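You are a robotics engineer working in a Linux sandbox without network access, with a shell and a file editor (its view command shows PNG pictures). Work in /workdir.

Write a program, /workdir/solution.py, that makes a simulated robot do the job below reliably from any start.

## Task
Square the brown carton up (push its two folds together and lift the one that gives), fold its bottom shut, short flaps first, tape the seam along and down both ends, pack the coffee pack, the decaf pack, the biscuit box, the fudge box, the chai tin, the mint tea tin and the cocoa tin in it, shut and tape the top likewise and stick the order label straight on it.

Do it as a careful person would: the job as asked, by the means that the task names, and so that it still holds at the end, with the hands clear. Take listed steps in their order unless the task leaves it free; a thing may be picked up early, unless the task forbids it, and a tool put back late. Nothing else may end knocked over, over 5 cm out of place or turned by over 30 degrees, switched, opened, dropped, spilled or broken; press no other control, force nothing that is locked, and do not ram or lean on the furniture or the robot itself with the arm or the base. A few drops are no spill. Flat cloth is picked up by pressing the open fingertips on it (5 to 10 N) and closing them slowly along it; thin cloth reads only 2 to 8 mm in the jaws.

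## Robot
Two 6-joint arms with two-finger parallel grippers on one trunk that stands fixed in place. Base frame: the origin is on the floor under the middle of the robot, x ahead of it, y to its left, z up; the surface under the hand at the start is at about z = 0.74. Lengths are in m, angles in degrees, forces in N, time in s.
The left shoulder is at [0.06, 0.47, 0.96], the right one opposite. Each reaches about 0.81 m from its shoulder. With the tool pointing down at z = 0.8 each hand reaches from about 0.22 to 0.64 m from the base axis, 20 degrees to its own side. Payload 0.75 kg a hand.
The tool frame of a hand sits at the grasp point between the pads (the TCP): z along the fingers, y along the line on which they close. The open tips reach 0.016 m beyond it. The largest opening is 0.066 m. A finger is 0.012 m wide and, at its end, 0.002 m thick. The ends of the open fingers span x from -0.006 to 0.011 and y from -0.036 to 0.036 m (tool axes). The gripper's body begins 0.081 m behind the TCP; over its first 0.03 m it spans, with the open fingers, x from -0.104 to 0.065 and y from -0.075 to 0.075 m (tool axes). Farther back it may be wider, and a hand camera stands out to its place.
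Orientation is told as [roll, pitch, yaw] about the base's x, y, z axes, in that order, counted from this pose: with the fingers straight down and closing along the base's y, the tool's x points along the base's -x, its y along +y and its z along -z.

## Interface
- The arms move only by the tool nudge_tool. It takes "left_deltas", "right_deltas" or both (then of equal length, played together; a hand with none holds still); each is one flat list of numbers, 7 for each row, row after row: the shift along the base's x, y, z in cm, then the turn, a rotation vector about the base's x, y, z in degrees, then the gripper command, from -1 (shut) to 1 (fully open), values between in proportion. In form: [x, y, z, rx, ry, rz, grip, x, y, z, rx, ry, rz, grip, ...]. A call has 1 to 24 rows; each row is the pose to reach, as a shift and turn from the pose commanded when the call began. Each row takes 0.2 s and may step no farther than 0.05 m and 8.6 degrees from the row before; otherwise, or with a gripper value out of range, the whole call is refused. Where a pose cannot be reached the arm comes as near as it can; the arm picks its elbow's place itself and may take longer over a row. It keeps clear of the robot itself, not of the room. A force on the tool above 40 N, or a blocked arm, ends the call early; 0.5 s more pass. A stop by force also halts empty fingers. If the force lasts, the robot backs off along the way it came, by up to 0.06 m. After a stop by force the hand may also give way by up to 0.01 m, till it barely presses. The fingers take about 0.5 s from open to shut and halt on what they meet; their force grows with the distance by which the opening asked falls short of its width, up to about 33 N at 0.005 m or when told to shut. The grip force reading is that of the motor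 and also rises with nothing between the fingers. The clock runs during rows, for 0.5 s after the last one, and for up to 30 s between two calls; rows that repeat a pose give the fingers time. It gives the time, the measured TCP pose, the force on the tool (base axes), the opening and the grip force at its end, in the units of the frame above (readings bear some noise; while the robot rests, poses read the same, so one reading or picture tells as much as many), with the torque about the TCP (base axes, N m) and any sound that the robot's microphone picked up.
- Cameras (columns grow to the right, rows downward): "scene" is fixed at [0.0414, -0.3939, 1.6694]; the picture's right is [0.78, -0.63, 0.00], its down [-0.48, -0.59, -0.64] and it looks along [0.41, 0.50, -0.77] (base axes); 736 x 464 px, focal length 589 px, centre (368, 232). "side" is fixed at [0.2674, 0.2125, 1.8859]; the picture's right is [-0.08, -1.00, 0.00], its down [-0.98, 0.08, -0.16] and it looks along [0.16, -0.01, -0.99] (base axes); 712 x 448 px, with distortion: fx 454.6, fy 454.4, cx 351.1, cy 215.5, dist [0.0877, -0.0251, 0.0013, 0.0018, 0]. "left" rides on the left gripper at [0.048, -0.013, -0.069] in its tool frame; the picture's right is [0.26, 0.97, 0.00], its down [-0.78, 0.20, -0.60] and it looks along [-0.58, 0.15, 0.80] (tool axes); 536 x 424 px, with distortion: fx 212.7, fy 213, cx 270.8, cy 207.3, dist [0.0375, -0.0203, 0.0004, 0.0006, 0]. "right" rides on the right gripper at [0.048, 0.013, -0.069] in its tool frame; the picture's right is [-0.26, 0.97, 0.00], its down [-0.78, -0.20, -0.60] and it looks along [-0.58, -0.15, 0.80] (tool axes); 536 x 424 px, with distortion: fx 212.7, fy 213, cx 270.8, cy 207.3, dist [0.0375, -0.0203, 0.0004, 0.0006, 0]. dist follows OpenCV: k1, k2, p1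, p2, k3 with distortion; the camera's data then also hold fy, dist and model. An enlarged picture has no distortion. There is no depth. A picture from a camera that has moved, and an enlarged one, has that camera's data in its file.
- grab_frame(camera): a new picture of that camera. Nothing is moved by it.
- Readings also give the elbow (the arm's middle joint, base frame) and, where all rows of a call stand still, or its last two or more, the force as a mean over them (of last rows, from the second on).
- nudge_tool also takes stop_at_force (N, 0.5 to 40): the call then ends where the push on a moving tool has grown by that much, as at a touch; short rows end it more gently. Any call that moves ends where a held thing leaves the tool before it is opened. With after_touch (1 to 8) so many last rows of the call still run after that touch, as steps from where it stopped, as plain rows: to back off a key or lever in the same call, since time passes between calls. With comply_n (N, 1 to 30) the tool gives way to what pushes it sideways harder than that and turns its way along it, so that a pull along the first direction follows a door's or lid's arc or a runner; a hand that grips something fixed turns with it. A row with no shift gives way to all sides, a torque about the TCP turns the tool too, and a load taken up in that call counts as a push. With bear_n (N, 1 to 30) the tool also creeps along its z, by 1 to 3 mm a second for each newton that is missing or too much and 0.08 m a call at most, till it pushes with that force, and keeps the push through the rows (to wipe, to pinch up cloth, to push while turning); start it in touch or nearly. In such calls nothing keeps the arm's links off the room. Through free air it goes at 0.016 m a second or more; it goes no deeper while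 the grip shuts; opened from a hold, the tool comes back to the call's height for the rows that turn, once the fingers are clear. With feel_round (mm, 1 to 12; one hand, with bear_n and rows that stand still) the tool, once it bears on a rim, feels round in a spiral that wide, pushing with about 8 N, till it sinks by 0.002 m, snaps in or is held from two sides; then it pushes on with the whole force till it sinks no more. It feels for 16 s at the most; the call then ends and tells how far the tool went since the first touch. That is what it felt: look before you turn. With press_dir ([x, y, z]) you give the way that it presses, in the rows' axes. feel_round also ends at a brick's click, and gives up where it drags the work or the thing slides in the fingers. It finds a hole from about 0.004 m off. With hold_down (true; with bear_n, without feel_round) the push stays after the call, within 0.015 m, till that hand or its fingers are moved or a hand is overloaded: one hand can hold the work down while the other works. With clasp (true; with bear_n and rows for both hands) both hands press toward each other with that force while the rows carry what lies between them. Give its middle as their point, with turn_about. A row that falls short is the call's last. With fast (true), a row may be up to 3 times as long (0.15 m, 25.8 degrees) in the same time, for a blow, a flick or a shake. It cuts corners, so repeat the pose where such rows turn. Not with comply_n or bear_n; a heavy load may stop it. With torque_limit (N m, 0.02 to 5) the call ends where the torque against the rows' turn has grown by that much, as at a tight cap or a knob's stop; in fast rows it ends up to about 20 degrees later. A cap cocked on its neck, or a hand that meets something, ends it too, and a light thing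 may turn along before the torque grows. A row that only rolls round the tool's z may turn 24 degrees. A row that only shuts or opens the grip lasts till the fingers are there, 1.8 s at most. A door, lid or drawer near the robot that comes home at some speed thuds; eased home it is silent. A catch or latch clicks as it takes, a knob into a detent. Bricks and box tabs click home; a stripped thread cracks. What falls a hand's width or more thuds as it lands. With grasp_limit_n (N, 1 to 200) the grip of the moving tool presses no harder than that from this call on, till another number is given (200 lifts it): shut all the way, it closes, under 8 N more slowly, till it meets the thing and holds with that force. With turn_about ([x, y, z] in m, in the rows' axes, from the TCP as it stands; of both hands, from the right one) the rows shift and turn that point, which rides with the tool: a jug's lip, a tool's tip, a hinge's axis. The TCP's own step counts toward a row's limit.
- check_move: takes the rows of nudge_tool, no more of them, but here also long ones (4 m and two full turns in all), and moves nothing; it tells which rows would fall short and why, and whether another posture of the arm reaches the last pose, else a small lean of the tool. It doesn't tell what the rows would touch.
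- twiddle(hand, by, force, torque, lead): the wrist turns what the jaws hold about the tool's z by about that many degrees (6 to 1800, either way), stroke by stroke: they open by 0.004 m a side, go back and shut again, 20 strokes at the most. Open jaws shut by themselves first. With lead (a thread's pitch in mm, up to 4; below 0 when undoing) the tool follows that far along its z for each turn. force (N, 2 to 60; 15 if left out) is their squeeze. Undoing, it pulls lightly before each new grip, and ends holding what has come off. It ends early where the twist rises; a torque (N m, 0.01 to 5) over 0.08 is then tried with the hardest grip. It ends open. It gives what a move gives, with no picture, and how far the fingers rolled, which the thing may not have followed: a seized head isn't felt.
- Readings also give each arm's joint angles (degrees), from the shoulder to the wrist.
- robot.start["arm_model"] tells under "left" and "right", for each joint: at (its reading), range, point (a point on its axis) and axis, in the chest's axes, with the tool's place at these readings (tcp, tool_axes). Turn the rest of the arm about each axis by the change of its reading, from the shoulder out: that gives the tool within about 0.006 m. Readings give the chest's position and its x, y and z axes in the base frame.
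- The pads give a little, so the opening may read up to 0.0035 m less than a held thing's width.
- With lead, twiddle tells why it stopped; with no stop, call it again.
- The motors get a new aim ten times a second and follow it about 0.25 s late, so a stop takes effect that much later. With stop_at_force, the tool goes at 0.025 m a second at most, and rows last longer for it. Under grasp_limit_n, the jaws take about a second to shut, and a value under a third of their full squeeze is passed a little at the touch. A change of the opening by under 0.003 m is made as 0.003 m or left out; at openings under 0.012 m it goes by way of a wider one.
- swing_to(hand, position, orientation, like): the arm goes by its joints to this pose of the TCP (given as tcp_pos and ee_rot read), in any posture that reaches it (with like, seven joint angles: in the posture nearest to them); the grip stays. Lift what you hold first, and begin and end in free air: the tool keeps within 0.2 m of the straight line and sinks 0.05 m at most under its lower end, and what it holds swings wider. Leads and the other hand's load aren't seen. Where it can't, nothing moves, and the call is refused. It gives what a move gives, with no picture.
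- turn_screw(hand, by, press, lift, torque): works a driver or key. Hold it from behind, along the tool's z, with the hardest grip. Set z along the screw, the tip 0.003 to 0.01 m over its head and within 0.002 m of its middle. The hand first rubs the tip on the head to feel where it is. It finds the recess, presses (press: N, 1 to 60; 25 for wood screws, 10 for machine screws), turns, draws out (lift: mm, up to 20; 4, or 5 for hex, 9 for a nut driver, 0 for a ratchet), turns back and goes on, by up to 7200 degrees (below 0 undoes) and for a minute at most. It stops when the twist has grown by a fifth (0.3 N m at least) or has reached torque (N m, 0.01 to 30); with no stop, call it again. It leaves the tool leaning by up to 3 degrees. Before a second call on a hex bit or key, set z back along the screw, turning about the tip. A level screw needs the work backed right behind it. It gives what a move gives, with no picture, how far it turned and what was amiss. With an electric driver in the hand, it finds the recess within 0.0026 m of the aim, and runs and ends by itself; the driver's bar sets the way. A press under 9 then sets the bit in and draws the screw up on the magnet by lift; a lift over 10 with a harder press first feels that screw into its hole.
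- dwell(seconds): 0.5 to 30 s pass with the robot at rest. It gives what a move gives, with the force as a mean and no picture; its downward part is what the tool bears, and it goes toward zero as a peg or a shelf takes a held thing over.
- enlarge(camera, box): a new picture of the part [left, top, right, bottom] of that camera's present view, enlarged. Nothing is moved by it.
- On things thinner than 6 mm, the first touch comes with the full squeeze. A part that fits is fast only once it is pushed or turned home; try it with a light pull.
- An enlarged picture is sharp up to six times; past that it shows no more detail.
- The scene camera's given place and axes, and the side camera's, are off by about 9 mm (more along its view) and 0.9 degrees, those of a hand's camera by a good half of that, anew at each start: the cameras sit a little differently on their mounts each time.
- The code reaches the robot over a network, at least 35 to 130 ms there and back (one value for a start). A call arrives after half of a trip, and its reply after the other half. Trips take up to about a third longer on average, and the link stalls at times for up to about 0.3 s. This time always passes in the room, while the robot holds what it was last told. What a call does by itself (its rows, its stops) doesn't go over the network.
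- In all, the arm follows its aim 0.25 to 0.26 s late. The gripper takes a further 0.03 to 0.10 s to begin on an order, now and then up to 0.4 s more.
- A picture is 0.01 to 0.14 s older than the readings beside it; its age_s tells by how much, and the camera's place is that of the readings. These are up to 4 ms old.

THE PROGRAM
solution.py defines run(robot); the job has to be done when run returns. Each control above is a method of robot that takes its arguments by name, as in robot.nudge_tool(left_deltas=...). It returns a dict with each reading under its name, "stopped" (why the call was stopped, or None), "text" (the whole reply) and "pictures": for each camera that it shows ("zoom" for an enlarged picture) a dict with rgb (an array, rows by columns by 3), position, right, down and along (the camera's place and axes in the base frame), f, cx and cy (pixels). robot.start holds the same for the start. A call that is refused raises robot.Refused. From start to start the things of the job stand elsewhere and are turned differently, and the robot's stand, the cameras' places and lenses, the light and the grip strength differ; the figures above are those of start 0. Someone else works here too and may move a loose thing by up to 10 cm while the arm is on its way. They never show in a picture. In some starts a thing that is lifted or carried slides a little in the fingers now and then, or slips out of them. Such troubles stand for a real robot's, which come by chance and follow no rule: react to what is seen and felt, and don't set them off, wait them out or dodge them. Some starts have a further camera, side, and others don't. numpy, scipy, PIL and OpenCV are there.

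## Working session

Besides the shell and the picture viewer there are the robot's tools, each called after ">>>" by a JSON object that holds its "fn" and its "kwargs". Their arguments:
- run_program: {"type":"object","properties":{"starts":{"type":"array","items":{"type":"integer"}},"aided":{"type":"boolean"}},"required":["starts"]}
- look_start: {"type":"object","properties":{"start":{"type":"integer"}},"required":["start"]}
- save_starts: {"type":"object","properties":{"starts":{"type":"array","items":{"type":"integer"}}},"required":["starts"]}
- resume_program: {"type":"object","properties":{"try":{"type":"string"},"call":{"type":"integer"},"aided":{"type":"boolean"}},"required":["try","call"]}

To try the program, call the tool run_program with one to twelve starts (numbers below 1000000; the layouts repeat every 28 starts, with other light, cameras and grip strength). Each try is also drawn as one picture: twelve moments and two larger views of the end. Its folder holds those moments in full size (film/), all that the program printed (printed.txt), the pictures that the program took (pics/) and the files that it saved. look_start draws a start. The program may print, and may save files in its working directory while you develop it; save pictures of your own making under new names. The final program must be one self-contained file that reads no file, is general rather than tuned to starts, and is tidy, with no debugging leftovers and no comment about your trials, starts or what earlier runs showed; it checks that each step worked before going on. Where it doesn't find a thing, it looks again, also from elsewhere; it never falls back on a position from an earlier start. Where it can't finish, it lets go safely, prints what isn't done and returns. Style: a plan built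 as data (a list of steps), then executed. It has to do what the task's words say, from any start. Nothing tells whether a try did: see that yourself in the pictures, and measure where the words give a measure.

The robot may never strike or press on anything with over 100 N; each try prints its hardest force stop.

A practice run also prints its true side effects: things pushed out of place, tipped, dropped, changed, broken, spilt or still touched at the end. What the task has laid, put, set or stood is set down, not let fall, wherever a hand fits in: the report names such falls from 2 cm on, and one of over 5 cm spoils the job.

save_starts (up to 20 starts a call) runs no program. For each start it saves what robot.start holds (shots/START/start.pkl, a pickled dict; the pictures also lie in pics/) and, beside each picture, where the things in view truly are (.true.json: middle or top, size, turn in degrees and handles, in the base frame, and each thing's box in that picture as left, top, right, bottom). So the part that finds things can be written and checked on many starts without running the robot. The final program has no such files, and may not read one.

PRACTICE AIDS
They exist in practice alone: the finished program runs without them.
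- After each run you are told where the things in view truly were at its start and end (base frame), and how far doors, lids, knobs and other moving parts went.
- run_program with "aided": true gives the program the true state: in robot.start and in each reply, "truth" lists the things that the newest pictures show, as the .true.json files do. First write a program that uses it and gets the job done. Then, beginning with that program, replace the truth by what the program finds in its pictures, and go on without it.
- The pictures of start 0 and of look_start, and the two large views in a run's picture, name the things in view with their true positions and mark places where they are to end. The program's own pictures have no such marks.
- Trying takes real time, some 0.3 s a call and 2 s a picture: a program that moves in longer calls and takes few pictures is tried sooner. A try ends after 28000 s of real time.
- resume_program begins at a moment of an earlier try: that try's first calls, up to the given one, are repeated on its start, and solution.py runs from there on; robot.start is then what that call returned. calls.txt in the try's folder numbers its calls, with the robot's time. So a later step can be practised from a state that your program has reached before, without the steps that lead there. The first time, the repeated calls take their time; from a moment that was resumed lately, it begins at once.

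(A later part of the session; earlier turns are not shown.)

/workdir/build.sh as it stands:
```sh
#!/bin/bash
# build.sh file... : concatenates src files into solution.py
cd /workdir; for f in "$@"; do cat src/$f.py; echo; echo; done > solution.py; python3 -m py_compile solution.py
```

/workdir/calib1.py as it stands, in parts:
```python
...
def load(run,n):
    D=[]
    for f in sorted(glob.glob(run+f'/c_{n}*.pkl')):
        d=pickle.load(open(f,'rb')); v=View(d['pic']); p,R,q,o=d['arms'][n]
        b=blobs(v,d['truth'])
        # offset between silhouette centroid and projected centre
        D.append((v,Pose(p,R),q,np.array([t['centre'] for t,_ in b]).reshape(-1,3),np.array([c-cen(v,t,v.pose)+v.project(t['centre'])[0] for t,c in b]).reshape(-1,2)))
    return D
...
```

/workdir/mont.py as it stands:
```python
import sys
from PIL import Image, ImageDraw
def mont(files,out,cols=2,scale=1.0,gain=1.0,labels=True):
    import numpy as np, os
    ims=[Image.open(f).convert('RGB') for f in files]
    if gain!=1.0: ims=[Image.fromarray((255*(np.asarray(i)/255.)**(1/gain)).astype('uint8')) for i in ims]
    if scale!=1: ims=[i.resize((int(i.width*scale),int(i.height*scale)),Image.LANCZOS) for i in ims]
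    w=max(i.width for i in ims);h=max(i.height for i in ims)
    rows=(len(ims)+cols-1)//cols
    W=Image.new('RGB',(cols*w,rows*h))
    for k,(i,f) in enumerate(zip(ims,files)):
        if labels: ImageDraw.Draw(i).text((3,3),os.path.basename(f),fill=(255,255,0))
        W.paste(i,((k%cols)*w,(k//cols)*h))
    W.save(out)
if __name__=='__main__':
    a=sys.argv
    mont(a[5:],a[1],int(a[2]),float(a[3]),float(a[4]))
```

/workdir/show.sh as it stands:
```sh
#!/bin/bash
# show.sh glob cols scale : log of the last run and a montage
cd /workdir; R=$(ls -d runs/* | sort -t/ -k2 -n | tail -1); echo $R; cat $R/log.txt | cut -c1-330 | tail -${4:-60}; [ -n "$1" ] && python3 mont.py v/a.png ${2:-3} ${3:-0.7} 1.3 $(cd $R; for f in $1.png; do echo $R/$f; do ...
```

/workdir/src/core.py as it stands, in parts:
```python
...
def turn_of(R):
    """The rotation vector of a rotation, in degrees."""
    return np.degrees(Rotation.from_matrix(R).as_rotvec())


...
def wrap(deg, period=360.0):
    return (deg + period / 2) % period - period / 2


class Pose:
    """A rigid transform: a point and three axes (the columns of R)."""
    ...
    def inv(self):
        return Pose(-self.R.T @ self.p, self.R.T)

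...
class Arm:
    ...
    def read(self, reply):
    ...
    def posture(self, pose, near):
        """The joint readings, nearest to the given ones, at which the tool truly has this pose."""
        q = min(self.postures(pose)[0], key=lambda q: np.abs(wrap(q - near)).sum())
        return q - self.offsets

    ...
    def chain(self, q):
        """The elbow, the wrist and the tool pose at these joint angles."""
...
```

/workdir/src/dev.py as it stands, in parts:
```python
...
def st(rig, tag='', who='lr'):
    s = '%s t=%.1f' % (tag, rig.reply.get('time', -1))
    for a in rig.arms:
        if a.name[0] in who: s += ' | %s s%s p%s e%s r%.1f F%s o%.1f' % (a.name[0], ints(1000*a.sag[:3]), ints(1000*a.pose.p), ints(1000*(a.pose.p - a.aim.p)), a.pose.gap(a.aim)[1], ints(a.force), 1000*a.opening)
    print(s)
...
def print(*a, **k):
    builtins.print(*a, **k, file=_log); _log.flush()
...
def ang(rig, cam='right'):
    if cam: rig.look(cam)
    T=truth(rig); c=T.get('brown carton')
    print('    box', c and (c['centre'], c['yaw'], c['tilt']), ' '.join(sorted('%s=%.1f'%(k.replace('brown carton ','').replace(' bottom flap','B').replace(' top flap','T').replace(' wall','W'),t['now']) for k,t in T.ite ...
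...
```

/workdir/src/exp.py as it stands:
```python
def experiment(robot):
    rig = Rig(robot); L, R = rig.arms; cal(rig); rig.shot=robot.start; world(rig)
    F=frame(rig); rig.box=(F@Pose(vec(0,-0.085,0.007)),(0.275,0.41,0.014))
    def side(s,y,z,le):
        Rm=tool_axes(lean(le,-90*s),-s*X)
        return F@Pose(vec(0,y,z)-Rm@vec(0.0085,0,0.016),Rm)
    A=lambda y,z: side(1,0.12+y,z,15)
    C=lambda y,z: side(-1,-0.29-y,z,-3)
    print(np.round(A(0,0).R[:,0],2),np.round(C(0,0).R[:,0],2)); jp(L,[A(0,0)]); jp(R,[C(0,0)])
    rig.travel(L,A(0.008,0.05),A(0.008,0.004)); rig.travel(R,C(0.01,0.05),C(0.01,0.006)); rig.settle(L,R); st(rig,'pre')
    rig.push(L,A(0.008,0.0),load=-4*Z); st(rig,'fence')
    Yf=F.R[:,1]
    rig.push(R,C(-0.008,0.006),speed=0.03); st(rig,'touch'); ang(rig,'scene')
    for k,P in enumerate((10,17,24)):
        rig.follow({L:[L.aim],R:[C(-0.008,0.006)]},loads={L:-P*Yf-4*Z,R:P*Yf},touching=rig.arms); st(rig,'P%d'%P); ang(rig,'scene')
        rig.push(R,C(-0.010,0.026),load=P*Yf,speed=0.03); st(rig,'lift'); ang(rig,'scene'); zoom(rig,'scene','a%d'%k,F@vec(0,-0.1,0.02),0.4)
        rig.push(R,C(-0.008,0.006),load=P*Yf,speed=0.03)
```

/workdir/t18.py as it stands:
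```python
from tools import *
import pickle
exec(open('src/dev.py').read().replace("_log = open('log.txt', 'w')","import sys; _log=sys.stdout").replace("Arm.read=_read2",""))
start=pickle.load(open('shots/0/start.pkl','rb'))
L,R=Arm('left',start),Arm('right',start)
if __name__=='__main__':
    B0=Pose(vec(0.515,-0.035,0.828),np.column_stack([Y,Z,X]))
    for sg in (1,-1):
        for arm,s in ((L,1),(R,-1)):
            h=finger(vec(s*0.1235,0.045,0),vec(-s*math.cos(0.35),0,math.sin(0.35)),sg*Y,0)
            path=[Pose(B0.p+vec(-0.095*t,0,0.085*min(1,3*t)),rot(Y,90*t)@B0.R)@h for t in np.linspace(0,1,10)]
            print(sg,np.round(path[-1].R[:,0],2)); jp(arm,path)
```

>>> {"fn": "run_program", "kwargs": {"starts": [4], "aided": true}}

```text
start 4: the program ran to its end; ended at 27 s after 26 calls; force stops 0; side effects: tp carton is still touched; tp carton left is still touched; tp carton back is still touched; picture: runs/041_start4/film.png
truly, at the start (base frame, m): brown carton middle [0.4, -0.085, 0.742], turned -90.0 degrees; coffee pack middle [0.304, 0.172, 0.757], turned -114.0 degrees; brown carton inside top [0.355, -0.085, 0.828], turned -90.0 degrees; decaf pack middle [0.42, 0.333, 0.757], turned 74.0 degrees; biscuit box middle [0.461, 0.151, 0.755], turned 24.0 degrees; fudge box middle [0.603, -0.041, 0.754], turned -148.0 degrees; chai tin middle [0.575, 0.096, 0.758], turned 164.0 degrees; mint tea tin middle [0.5, 0.245, 0.758], turned 106.0 degrees; cocoa tin middle [0.618, 0.211, 0.758], turned 14.0 degrees; order label middle [0.645, -0.47, 0.815], turned -90.0 degrees; brown carton left bottom flap middle [0.31, -0.05, 0.749], turned to 0.0 degrees (shut 90.0, open 0.0); brown carton front bottom flap middle [0.306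, -0.085, 0.742], turned to 0.0 degrees (shut 90.0, open 0.0); brown carton left wall middle [0.4, -0.05, 0.749], turned to 2.0 degrees (shut 90.0, open 0.0); brown carton back bottom flap middle [0.306, -0.255, 0.752], turned to 0.0 degrees (shut 90.0, open 0.0); brown carton back wall middle [0.4, -0.255, 0.752], turned to 178.0 degrees (shut 90.0, open 0.0); brown carton left top flap middle [0.49, -0.05, 0.749], turned to 0.0 degrees (shut 90.0, open 0.0)
truly, at the end (base frame, m): brown carton middle [0.407, -0.08, 0.742], turned -91.0 degrees; coffee pack middle [0.304, 0.172, 0.757], turned -114.0 degrees; brown carton inside top [0.362, -0.079, 0.829], turned -91.0 degrees; decaf pack middle [0.42, 0.333, 0.757], turned 74.0 degrees; biscuit box middle [0.461, 0.151, 0.755], turned 24.0 degrees; fudge box middle [0.603, -0.041, 0.754], turned -148.0 degrees; chai tin middle [0.575, 0.096, 0.758], turned 164.0 degrees; mint tea tin middle [0.5, 0.245, 0.758], turned 106.0 degrees; cocoa tin middle [0.618, 0.211, 0.758], turned 14.0 degrees; order label middle [0.645, -0.47, 0.815], turned -90.0 degrees; brown carton right wall middle [0.405, -0.285, 0.745], turned to 2.0 degrees (shut 90.0, open 0.0); brown carton left wall middle [0.408, -0.045, 0.749], turned to 2.0 degrees (shut 90.0, open 0.0); brown carton back wall middle [0.405, -0.25, 0.752], turned to 178.0 degrees (shut 90.0, open 0.0); brown carton right bottom flap middle [0.315, -0.284, 0.745], turned to 0.3 degrees (shut 90.0, open 0.0); brown carton left bottom flap middle [0.318, -0.044, 0.749], turned to -0.0 degrees (shut 90.0, open 0.0); brown carton right top flap middle [0.495, -0.286, 0.745], turned to 0.2 degrees (shut 90.0, open 0.0)
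truly, parts that move: brown carton left bottom flap turns from 90 (shut) to 0 (open) degrees: 0 at the start, 0 to 0 on the way, -0 at the end; brown carton front bottom flap turns from 90 (shut) to 0 (open) degrees: 0 at the start, 0 to 0 on the way, 0 at the end; brown carton left wall turns from 90 (shut) to 0 (open) degrees: 2 at the start, 2 to 2 on the way, 2 at the end; brown carton back bottom flap turns from 90 (shut) to 0 (open) degrees: 0 at the start, 0 to 0 on the way, 0 at the end; brown carton back wall turns from 90 (shut) to 0 (open) degrees: 178 at the start, 178 to 178 on the way, 178 at the end; brown carton left top flap turns from 90 (shut) to 0 (open) degrees: 0 at the start, 0 to 0 on the way, 0 at the end; brown carton front top flap turns from 90 (shut) to 0 (open) degrees: 0 at the start, 0 to 0 on the way, 0 at the end; brown carton right wall turns from 90 (shut) to 0 (open) degrees: 2 at the start, 2 to 2 on the way, 2 at the end
```

```bash
cd /workdir; ./show.sh 'a?' 2 0.8
```

```text
runs/041_start4
[ 0.   -0.97  0.26] [ 0.    1.   -0.05]
  jp left (49,47,79,12,43,133) (49,47,79,12,43,133) min (49,47,79,12,43,133) max (49,47,79,12,43,133) slack 23
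  jp right (15,26,120,-2,36,108) (15,26,120,-2,36,108) min (15,26,120,-2,36,108) max (15,26,120,-2,36,108) slack 27
pre t=10.0 | l s(0,-7,4) p(403,56,756) e(3,0,-1) r0.4 F(3,-2,-1) o65.8 | r s(4,1,-2) p(399,-393,763) e(-1,0,1) r0.3 F(-5,-1,3) o66.0
fence t=11.0 | l s(0,-7,4) p(401,55,756) e(1,-1,2) r0.4 F(0,2,10) o65.7 | r s(4,1,-2) p(400,-393,763) e(0,0,1) r0.3 F(-5,-1,3) o66.0
touch t=12.3 | l s(0,-7,4) p(402,55,756) e(2,-1,2) r0.5 F(2,0,9) o66.0 | r s(4,1,-2) p(400,-379,762) e(0,-5,0) r0.5 F(-6,-3,2) o66.0
    box ([0.403, -0.079, 0.742], -91.0, 0) backW=178.0 leftB=0.0 leftW=2.0 rightB=-0.0 rightT=-0.0 rightW=2.0
P10 t=13.9 | l s(0,-7,4) p(403,54,756) e(3,-1,2) r0.5 F(-4,10,6) o66.0 | r s(4,1,-2) p(401,-379,763) e(1,-5,0) r0.9 F(-2,-8,2) o66.0
    box ([0.404, -0.079, 0.742], -91.0, 0) backW=178.0 leftB=0.0 leftW=2.0 rightB=-0.0 rightT=-0.0 rightW=2.0
lift t=15.4 | l s(0,-7,4) p(403,54,756) e(3,-1,2) r0.6 F(-4,10,6) o66.0 | r s(4,1,-2) p(400,-378,783) e(0,-6,0) r1.0 F(0,-7,-5) o66.0
    box ([0.405, -0.079, 0.748], -91.0, 3) backW=178.0 leftB=0.0 leftW=2.0 rightB=-0.0 rightT=-0.0 rightW=2.0
P17 t=18.6 | l s(0,-7,4) p(406,54,756) e(6,-1,3) r0.8 F(-2,10,6) o66.0 | r s(4,1,-2) p(401,-380,762) e(1,-5,0) r0.7 F(-1,-8,4) o66.0
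    box ([0.405, -0.079, 0.743], -91.0, 0) backW=178.0 leftB=-0.0 leftW=2.0 rightB=0.3 rightT=-0.0 rightW=2.0
lift t=20.1 | l s(0,-7,4) p(406,54,756) e(6,-2,3) r0.9 F(-2,9,4) o66.0 | r s(4,1,-2) p(402,-379,781) e(2,-6,-1) r0.4 F(-1,-10,-6) o66.0
    box ([0.406, -0.079, 0.747], -91.0, 3) backW=178.0 leftB=-0.0 leftW=2.0 rightB=0.3 rightT=0.2 rightW=2.0
P24 t=23.3 | l s(0,-7,4) p(407,53,756) e(7,-2,3) r1.2 F(-6,18,5) o66.0 | r s(4,1,-2) p(402,-380,764) e(2,-5,2) r0.8 F(2,-11,4) o66.0
    box ([0.406, -0.08, 0.742], -91.0, 0) backW=178.0 leftB=-0.0 leftW=2.0 rightB=0.3 rightT=0.2 rightW=2.0
lift t=24.8 | l s(0,-7,4) p(407,53,756) e(7,-2,2) r1.2 F(-4,16,6) o66.0 | r s(4,1,-2) p(403,-379,782) e(3,-6,0) r0.5 F(-1,-13,-5) o66.0
    box ([0.407, -0.08, 0.747], -91.0, 3) backW=178.0 leftB=-0.0 leftW=2.0 rightB=0.3 rightT=0.2 rightW=2.0
```

```bash
cd /workdir; python3 - <<'EOF'
s=open('src/exp.py').read()
s=s.replace("for k,P in enumerate((10,17,24)):","for k,P in enumerate((26,34,42,50)):").replace("C(-0.010,0.026)","C(-0.014,0.056)").replace("loads={L:-P*Yf-4*Z,","loads={L:-0.7*P*Yf-4*Z,")
s=s.replace("; st(rig,'P%d'%P); ang(rig,'scene')","")
open('src/exp.py','w').write(s)
EOF
./build.sh core see calib rig dev exp
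```

```text
(no output)
```

>>> {"fn": "run_program", "kwargs": {"starts": [4], "aided": true}}

```text
start 4: the program ran to its end; ended at 40 s after 28 calls; force stops 0; side effects: tp carton is still touched; tp carton back is still touched; tp carton left is still touched; picture: runs/042_start4/film.png
truly, at the start (base frame, m): brown carton middle [0.4, -0.085, 0.742], turned -90.0 degrees; coffee pack middle [0.304, 0.172, 0.757], turned -114.0 degrees; brown carton inside top [0.355, -0.085, 0.828], turned -90.0 degrees; decaf pack middle [0.42, 0.333, 0.757], turned 74.0 degrees; biscuit box middle [0.461, 0.151, 0.755], turned 24.0 degrees; fudge box middle [0.603, -0.041, 0.754], turned -148.0 degrees; chai tin middle [0.575, 0.096, 0.758], turned 164.0 degrees; mint tea tin middle [0.5, 0.245, 0.758], turned 106.0 degrees; cocoa tin middle [0.618, 0.211, 0.758], turned 14.0 degrees; order label middle [0.645, -0.47, 0.815], turned -90.0 degrees; brown carton left bottom flap middle [0.31, -0.05, 0.749], turned to 0.0 degrees (shut 90.0, open 0.0); brown carton front bottom flap middle [0.306, -0.085, 0.742], turned to 0.0 degrees (shut 90.0, open 0.0); brown carton left wall middle [0.4, -0.05, 0.749], turned to 2.0 degrees (shut 90.0, open 0.0); brown carton back bottom flap middle [0.306, -0.255, 0.752], turned to 0.0 degrees (shut 90.0, open 0.0); brown carton back wall middle [0.4, -0.255, 0.752], turned to 178.0 degrees (shut 90.0, open 0.0); brown carton left top flap middle [0.49, -0.05, 0.749], turned to 0.0 degrees (shut 90.0, open 0.0)
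truly, at the end (base frame, m): brown carton middle [0.411, -0.077, 0.742], turned -90.0 degrees; coffee pack middle [0.304, 0.172, 0.757], turned -114.0 degrees; brown carton inside top [0.366, -0.077, 0.829], turned -90.0 degrees; decaf pack middle [0.42, 0.333, 0.757], turned 74.0 degrees; biscuit box middle [0.461, 0.151, 0.755], turned 24.0 degrees; fudge box middle [0.603, -0.041, 0.754], turned -148.0 degrees; chai tin middle [0.575, 0.096, 0.758], turned 164.0 degrees; mint tea tin middle [0.5, 0.245, 0.758], turned 106.0 degrees; cocoa tin middle [0.618, 0.211, 0.758], turned 14.0 degrees; order label middle [0.645, -0.47, 0.815], turned -90.0 degrees; brown carton right wall middle [0.41, -0.282, 0.745], turned to 2.0 degrees (shut 90.0, open 0.0); brown carton left wall middle [0.411, -0.042, 0.749], turned to 2.0 degrees (shut 90.0, open 0.0); brown carton back wall middle [0.41, -0.247, 0.752], turned to 178.0 degrees (shut 90.0, open 0.0); brown carton right bottom flap middle [0.32, -0.281, 0.745], turned to 0.2 degrees (shut 90.0, open 0.0); brown carton left bottom flap middle [0.321, -0.041, 0.749], turned to 0.0 degrees (shut 90.0, open 0.0); brown carton right top flap middle [0.5, -0.282, 0.745], turned to -0.0 degrees (shut 90.0, open 0.0)
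truly, parts that move: brown carton left bottom flap turns from 90 (shut) to 0 (open) degrees: 0 at the start, 0 to 0 on the way, 0 at the end; brown carton front bottom flap turns from 90 (shut) to 0 (open) degrees: 0 at the start, 0 to 0 on the way, 0 at the end; brown carton left wall turns from 90 (shut) to 0 (open) degrees: 2 at the start, 2 to 19.1 on the way, 2 at the end; brown carton back bottom flap turns from 90 (shut) to 0 (open) degrees: 0 at the start, 0 to 0 on the way, 0 at the end; brown carton back wall turns from 90 (shut) to 0 (open) degrees: 178 at the start, 160.9 to 178 on the way, 178 at the end; brown carton left top flap turns from 90 (shut) to 0 (open) degrees: 0 at the start, 0 to 0 on the way, 0 at the end; brown carton front top flap turns from 90 (shut) to 0 (open) degrees: 0 at the start, 0 to 0 on the way, 0 at the end; brown carton right wall turns from 90 (shut) to 0 (open) degrees: 2 at the start, 2 to 19.1 on the way, 2 at the end
```

```bash
cd /workdir; ./show.sh 'a?' 2 0.8
```

```text
runs/042_start4
[ 0.   -0.97  0.26] [ 0.    1.   -0.05]
  jp left (49,47,79,12,43,133) (49,47,79,12,43,133) min (49,47,79,12,43,133) max (49,47,79,12,43,133) slack 23
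  jp right (15,26,120,-2,36,108) (15,26,120,-2,36,108) min (15,26,120,-2,36,108) max (15,26,120,-2,36,108) slack 27
pre t=10.2 | l s(-1,-7,4) p(402,56,756) e(2,0,-1) r0.6 F(8,-7,-2) o66.0 | r s(3,1,-2) p(400,-393,763) e(0,0,0) r0.3 F(-4,-1,2) o66.0
fence t=11.2 | l s(-1,-7,4) p(402,56,756) e(2,1,3) r0.6 F(2,1,10) o65.9 | r s(3,1,-2) p(400,-393,763) e(0,0,0) r0.3 F(-5,0,2) o66.0
touch t=12.5 | l s(-1,-7,4) p(402,56,756) e(2,1,3) r0.5 F(0,2,12) o65.9 | r s(3,1,-2) p(399,-378,763) e(-1,-4,0) r0.3 F(-6,-4,2) o66.0
    box ([0.402, -0.078, 0.742], -91.0, 0) backW=178.0 leftB=0.0 leftW=2.0 rightB=-0.0 rightT=-0.0 rightW=2.0
lift t=17.5 | l s(-1,-7,4) p(406,57,756) e(6,2,2) r0.8 F(-5,15,7) o66.0 | r s(3,1,-2) p(403,-372,815) e(3,-3,2) r0.6 F(0,-10,-4) o66.0
    box ([0.406, -0.076, 0.753], -91.0, 5) backW=175.3 leftB=-0.0 leftT=0.0 leftW=4.7 rightB=0.0 rightW=4.7
lift t=24.1 | l s(-1,-7,4) p(408,56,756) e(8,1,2) r1.0 F(-2,17,9) o65.9 | r s(3,1,-2) p(405,-368,814) e(5,1,2) r0.9 F(-2,-13,-3) o66.0
    box ([0.407, -0.077, 0.742], -90.0, 0) backW=161.5 leftB=0.0 leftT=0.0 leftW=18.5 rightB=0.0 rightW=18.5
lift t=30.7 | l s(-1,-7,4) p(409,56,756) e(9,1,2) r1.1 F(-5,21,6) o66.0 | r s(3,1,-2) p(407,-367,815) e(7,1,3) r1.5 F(-2,-16,-3) o66.0
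    box ([0.408, -0.077, 0.742], -90.0, 0) backW=161.3 leftB=0.0 leftT=0.0 leftW=18.7 rightB=0.0 rightW=18.7
lift t=37.3 | l s(-1,-7,4) p(411,56,756) e(11,1,3) r1.4 F(-2,19,7) o66.0 | r s(3,1,-2) p(408,-368,816) e(8,1,4) r1.7 F(-2,-19,-2) o66.0
    box ([0.41, -0.077, 0.742], -90.0, 0) backW=160.9 leftB=0.0 leftT=0.0 leftW=19.1 rightB=0.0 rightW=19.1
```

```bash
cd /workdir; cat > t19.py <<'EOF'
from t18 import *
rows={'left':[],'right':[]}
for f in glob.glob('runs/0[34]*/reads.pkl'):
    for name,q,tp,tR,sp,sR,F,Tq,stop in pickle.load(open(f,'rb')):
        if stop: continue
        a=L if name=='left' else R
        a.offsets=np.zeros(6)
        fk=a.chain(q)[2]; told=Pose(tp,tR); sent=Pose(sp,sR)
        want=sent@told.inv()@fk
        qs=a.posture(want,q); dq=wrap(qs-q)
        if np.abs(dq).max()>15 or np.abs(dq).max()<1e-3: continue
        J=np.array([np.r_[(a.chain(q+s)[2].p-fk.p)/1e-4,np.radians(turn_of(a.chain(q+s)[2].R@fk.R.T))/1e-4] for s in np.degrees(1e-4)*np.eye(6)])
        rows[name].append(np.r_[dq,-J@np.r_[F,Tq],'042' in f])
for n,r in rows.items():
    r=np.unique(np.round(r,3),axis=0); print(n,len(r))
    for j in range(6):
        k=np.polyfit(r[:,j],r[:,6+j],1); print('  ',j,np.round(k,2),'res %.2f'%np.std(np.polyval(k,r[:,j])-r[:,6+j]),'range',np.round([r[:,j].min(),r[:,j].max()],1))
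    print(np.round(r[r[:,12]>0][:,:12],1)[-4:],np.round(r[r[:,12]>0][:,:12],1)[:3])
EOF
python3 t19.py
```

```text
left 180
   0 [1.1  0.64] res 0.99 range [-1.6  4. ]
   1 [0.43 0.62] res 2.68 range [-1.7  4.8]
   2 [0.32 0.  ] res 2.04 range [-2.9  4.1]
   3 [0.07 0.3 ] res 0.62 range [-4.1  5.3]
   4 [ 0.31 -0.63] res 1.13 range [-2.5  4.7]
   5 [0.   0.01] res 0.06 range [-9.2  4.5]
[[ 3.4 -0.1 -0.6  3.7 -2.4 -1.8  5.1 -0.5 -5.   1.6 -3.2  0.2]
 [ 4.  -0.2 -0.9  4.2 -2.5 -1.8  6.   0.5 -3.8  1.7 -3.   0.3]
 [ 4.  -0.1 -1.   4.  -2.3 -1.8  5.3 -0.1 -4.2  1.6 -2.9  0.2]
 [ 4.  -0.1 -1.   4.  -2.3 -1.6  5.5 -0.1 -4.4  1.7 -3.   0.2]] [[-0.3  0.8 -0.9  2.3 -1.4 -3.1  0.4  2.  -2.3  0.2 -2.2 -0.1]
 [-0.3  0.8  0.1  2.2 -1.5 -2.2  0.9  6.3  1.4  0.3 -0.8 -0.1]
 [-0.3  0.8  0.   2.2 -1.3 -2.4 -0.   5.2  0.6  0.1 -1.  -0.1]]
right 181
   0 [1.3  0.34] res 0.73 range [-1.   4.4]
   1 [ 1.9  -1.32] res 1.95 range [-1.4  4.3]
   2 [1.35 0.64] res 1.45 range [-1.7  1.3]
   3 [0.44 0.16] res 0.69 range [-2.7  4.3]
   4 [ 0.49 -0.48] res 1.05 range [-1.4  2.5]
   5 [0.08 0.02] res 0.12 range [-6.4  1.6]
[[ 3.6 -0.1 -1.6  3.8 -0.7 -0.7  5.  -2.  -3.3  2.4 -1.5  0.3]
 [ 4.3  1.5 -1.3  3.8 -1.4 -0.8  6.8  1.2 -2.2  2.7 -1.9  0.2]
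 [ 4.4  1.4 -1.   3.8 -1.2 -0.3  7.2  1.9 -0.6  2.7 -1.3  0.2]
 [ 4.4 -0.1 -1.5  4.3 -1.1 -0.4  6.1 -2.  -3.6  2.8 -1.7  0.4]] [[-0.6  1.3 -0.3  1.4 -0.5 -1.6 -0.1  0.9  0.7 -0.1  0.1 -0. ]
 [-0.6  1.3 -1.1  1.8 -0.3 -2.  -0.2 -0.1 -1.8 -0.  -1.   0.1]
 [-0.6  1.2 -1.   1.7 -0.4 -2.  -0.1 -0.2 -1.6  0.  -0.9  0. ]]
```

```bash
cd /workdir; ls; wc -l src/*; cat build.sh; cat src/core.py
```

```text
__pycache__
build.sh
cal
calib1.py
mont.py
pics
runs
shots
show.sh
solution.py
src
start0
t1.py
t10.py
t11.py
t12.py
t13.py
t14.py
t15.py
t16.py
t17.py
t18.py
t19.py
t2.py
t3.py
t4.py
t5.py
t6.py
t7.py
t8.py
t9.py
tools.py
truecal.pkl
v
   83 src/calib.py
  199 src/core.py
  116 src/dev.py
   17 src/exp.py
   25 src/exp_old.py
   25 src/exp_square.py
   42 src/exp_stand.py
  133 src/rig.py
  283 src/see.py
  923 total
#!/bin/bash
# build.sh file... : concatenates src files into solution.py
cd /workdir; for f in "$@"; do cat src/$f.py; echo; echo; done > solution.py; python3 -m py_compile solution.py
import math
import numpy as np
import cv2
from scipy.spatial.transform import Rotation
from scipy.spatial import ConvexHull

# ---------------------------------------------------------------- geometry

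X, Y, Z = np.eye(3)
DOWN = np.diag([-1.0, 1.0, -1.0])


def vec(*a):
    return np.array(a, float)


def unit(v):
    v = np.asarray(v, float)
    return v / np.linalg.norm(v)


def norm(v):
    return float(np.linalg.norm(v))


def from_turn(v):
    """The rotation of a rotation vector in degrees."""
    return cv2.Rodrigues(np.radians(v))[0]


def rot(axis, deg):
    return from_turn(unit(axis) * deg)


def turn_of(R):
    """The rotation vector of a rotation, in degrees."""
    return np.degrees(Rotation.from_matrix(R).as_rotvec())


def heading(deg):
    return vec(math.cos(math.radians(deg)), math.sin(math.radians(deg)), 0.0)


def wrap(deg, period=360.0):
    return (deg + period / 2) % period - period / 2


class Pose:
    """A rigid transform: a point and three axes (the columns of R)."""

    def __init__(self, p=(0, 0, 0), R=None):
        self.p = np.array(p, float)
        self.R = np.eye(3) if R is None else np.array(R, float)

    def __matmul__(self, other):
        if isinstance(other, Pose):
            return Pose(self.p + self.R @ other.p, self.R @ other.R)
        return np.asarray(other, float) @ self.R.T + self.p

    def inv(self):
        return Pose(-self.R.T @ self.p, self.R.T)

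    def shifted(self, d):
        return Pose(self.p + d, self.R)

    def turned(self, axis, deg, about=None):
        about = self.p if about is None else about
        Q = rot(axis, deg)
        return Pose(about + Q @ (self.p - about), Q @ self.R)

    def toward(self, other, t):
        return Pose(self.p + t * (other.p - self.p), from_turn(t * turn_of(other.R @ self.R.T)) @ self.R)

    def gap(self, other):
        return norm(other.p - self.p), norm(turn_of(other.R @ self.R.T))


def tool_axes(along, closing):
    """Tool axes with the fingers along one direction, closing as near as can be along another."""
    z = unit(along)
    y = unit(closing - z * np.dot(closing, z))
    return np.column_stack([np.cross(y, z), y, z])


# ---------------------------------------------------------------- arms

UPPER_ARM, UPPER_BEND, FOREARM, HAND = 0.3059, 11.31, 0.300, 0.200
JOINT_DRAG = vec(0.13, 0.62, 0.40, 0.28, 0.18, 0.22)  # degrees by which friction holds each joint back
JOINT_STIFFNESS = vec(4.0, 7.0, 4.7, 2.0, 2.0, 1.0)  # N m for each degree
# the corners of the hand's rail, its two cameras and its motor, in tool axes
HAND_HULL = np.array([[x, y, z] for x in (-0.02, 0.02) for y in (-0.075, -0.04, 0.04, 0.075) for z in (-0.081, -0.111)]
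                     + [[0.065, y, z] for y in (-0.025, 0.025) for z in (-0.06, -0.095)]
                     + [[x, y, z] for x in (-0.104, -0.065) for y in (-0.025, 0.025) for z in (-0.095, -0.145)]
                     + [[x, y, z] for x in (-0.035, 0.035) for y in (-0.035, 0.035) for z in (-0.14, -0.19, -0.235)])
# balls (x, y, z, radius) that cover one finger, counted from its pad, and the rest of the hand, in tool axes
FINGER_BALLS = np.array([[0.0025, 0.001, 0.011, 0.006], [0.002, 0.006, -0.012, 0.010], [0, 0.011, -0.036, 0.014], [0, 0.015, -0.06, 0.019]])
HAND_BALLS = np.array([[0, y, -0.098, 0.026] for y in (-0.055, -0.02, 0.02, 0.055)]
                      + [[0.045, 0, -0.078, 0.028], [-0.082, 0, -0.12, 0.035], [-0.045, 0, -0.11, 0.02],
                         [0, 0, -0.14, 0.042], [0, 0, -0.19, 0.045], [0, 0, -0.22, 0.048]])
BEAM_FRONT, BEAM_TOP = 0.16, 0.85  # the beam that carries the arms
JOINT_RANGE = np.array([[-175, 175], [-104, 70], [2, 178], [-175, 175], [-105, 126], [-175, 175]], float)


class Arm:
    """One arm: its kinematics, its last reading and the pose that it is told to hold."""

    def __init__(self, name, start):
        self.name = name
        self.side = 1.0 if name == "left" else -1.0
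        self.shoulder = np.array(start["arm_model"][name]["point"][1]) + start["chest position"]
        self.offsets, self.lens = np.zeros(6), Pose()
        self.read(start)
        self.aim, self.sent = self.pose, self.told
        self.sag, self.sense, self.load = np.zeros(6), np.zeros(6), np.zeros(3)
        self.grip = 1.0 if self.opening > 0.06 else -1.0
        self.carried = np.zeros((0, 4))

    def read(self, reply):
        get = lambda key: reply[self.name + "_" + key]
        self.told = Pose(get("tcp_pos"), Rotation.from_euler("xyz", get("ee_rot"), degrees=True).as_matrix() @ DOWN)
        self.joints = np.delete(np.array(get("joint angles"), float), 2)
        self.pose = self.correction(self.joints) @ self.told
        self.force = np.array(get("force"), float)
        self.torque = np.array(get("ft_torque"), float)
        self.opening = get("opening")

    def correction(self, q):
        """What the joints' offsets do to the tool's pose in this posture."""
        return self.chain(q + self.offsets)[2] @ self.chain(q)[2].inv()

    def posture(self, pose, near):
        """The joint readings, nearest to the given ones, at which the tool truly has this pose."""
        q = min(self.postures(pose)[0], key=lambda q: np.abs(wrap(q - near)).sum())
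        return q - self.offsets

    def give(self, q, force):
        """By how much the joints give way when the tool pushes with a force."""
        if not force.any():
            return np.zeros(6)
        at = self.chain(q)[2].p
        return vec(*[(self.chain(q + step)[2].p - at) @ force for step in np.degrees(1e-4) * np.eye(6)]) / 1e-4 / JOINT_STIFFNESS

    def order(self, pose, force, before):
        """The pose to command, so that the tool truly gets to this one and pushes there with a force, and its posture."""
        q = self.posture(pose, before)
        self.sense = np.clip(self.sense + wrap(q - before) / 0.1, -1, 1)
        lead = self.chain(q + JOINT_DRAG * self.sense + self.give(q, force))[2] @ self.chain(q + self.offsets)[2].inv()
        order = lead @ pose
        return Pose(order.p + self.sag[:3], from_turn(self.sag[3:]) @ order.R), q

    def learn_sag(self):
        """Takes what a free move fell short by as the arm's sag."""
        miss = np.r_[self.aim.p - self.pose.p, turn_of(self.aim.R @ self.pose.R.T)]
        most = vec(0.012, 0.012, 0.03, 6, 6, 6)
        self.sag = np.clip(self.sag + 0.8 * miss, -most, most)

    def slack(self, pose):
        """How many degrees (or thrice as many millimetres) the arm has to spare at this pose; below 0 it can't take it."""
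        (q, _), span = self.postures(pose)
        hull = pose @ HAND_HULL
        beam = np.maximum(hull[:, 0] - BEAM_FRONT, hull[:, 2] - BEAM_TOP).min()
        return min((q - JOINT_RANGE[:, 0]).min(), (JOINT_RANGE[:, 1] - q).min(), q[4] - 8,
                   (UPPER_ARM + FOREARM - 0.008 - span) / 0.003, beam / 0.003)

    def chain(self, q):
        """The elbow, the wrist and the tool pose at these joint angles."""
        base = rot(Z, -self.side * q[0])
        elbow = self.shoulder + base @ rot(Y, q[1] + UPPER_BEND) @ Z * UPPER_ARM
        fore = base @ rot(Y, q[1] + q[2])
        wrist = elbow + fore @ Z * FOREARM
        R = fore @ rot(Z, -self.side * q[3]) @ rot(Y, q[4]) @ rot(Z, -self.side * q[5])
        return elbow, wrist, Pose(wrist + R @ Z * HAND, R)

    def balls(self, q, opening):
        """Balls that cover the arm at these joint angles, and what it carries."""
        elbow, wrist, tool = self.chain(q)
        finger = FINGER_BALLS + vec(0, opening / 2, 0, 0)
        hand = np.vstack([finger, finger * vec(1, -1, 1, 1), HAND_BALLS, self.carried])
        share = np.linspace(0.2, 1, 5)[:, None]
        links = np.vstack([self.shoulder + share * (elbow - self.shoulder), wrist + share * (elbow - wrist)])
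        return np.vstack([tool @ hand[:, :3], links]), np.r_[hand[:, 3], np.full(len(links), 0.045)]

    def postures(self, pose):
        """The two sets of joint angles (elbow up) that give a tool pose, and how far the wrist is stretched out."""
        w = pose.p - pose.R[:, 2] * HAND - self.shoulder
        span = norm(w)
        d = min(max(span, 0.05), UPPER_ARM + FOREARM - 1e-6)
        yaw = math.degrees(math.atan2(w[1], w[0]))
        lean = math.degrees(math.atan2(math.hypot(w[0], w[1]), w[2]))
        inner = math.degrees(math.acos((UPPER_ARM ** 2 + d * d - FOREARM ** 2) / (2 * UPPER_ARM * d)))
        bend = math.degrees(math.acos((d * d - UPPER_ARM ** 2 - FOREARM ** 2) / (2 * UPPER_ARM * FOREARM)))
        q1, q2 = lean - inner - UPPER_BEND, bend + UPPER_BEND
        M = (rot(Z, yaw) @ rot(Y, q1 + q2)).T @ pose.R
        b = math.degrees(math.acos(min(1.0, max(-1.0, M[2, 2]))))
        a = math.degrees(math.atan2(M[1, 2], M[0, 2]))
        c = math.degrees(math.atan2(M[2, 1], -M[2, 0]))
        s = -self.side
        return [vec(s * yaw, q1, q2, wrap(s * a), b, wrap(s * c)),
                vec(s * yaw, q1, q2, wrap(s * a + 180), -b, wrap(s * c + 180))], span
```

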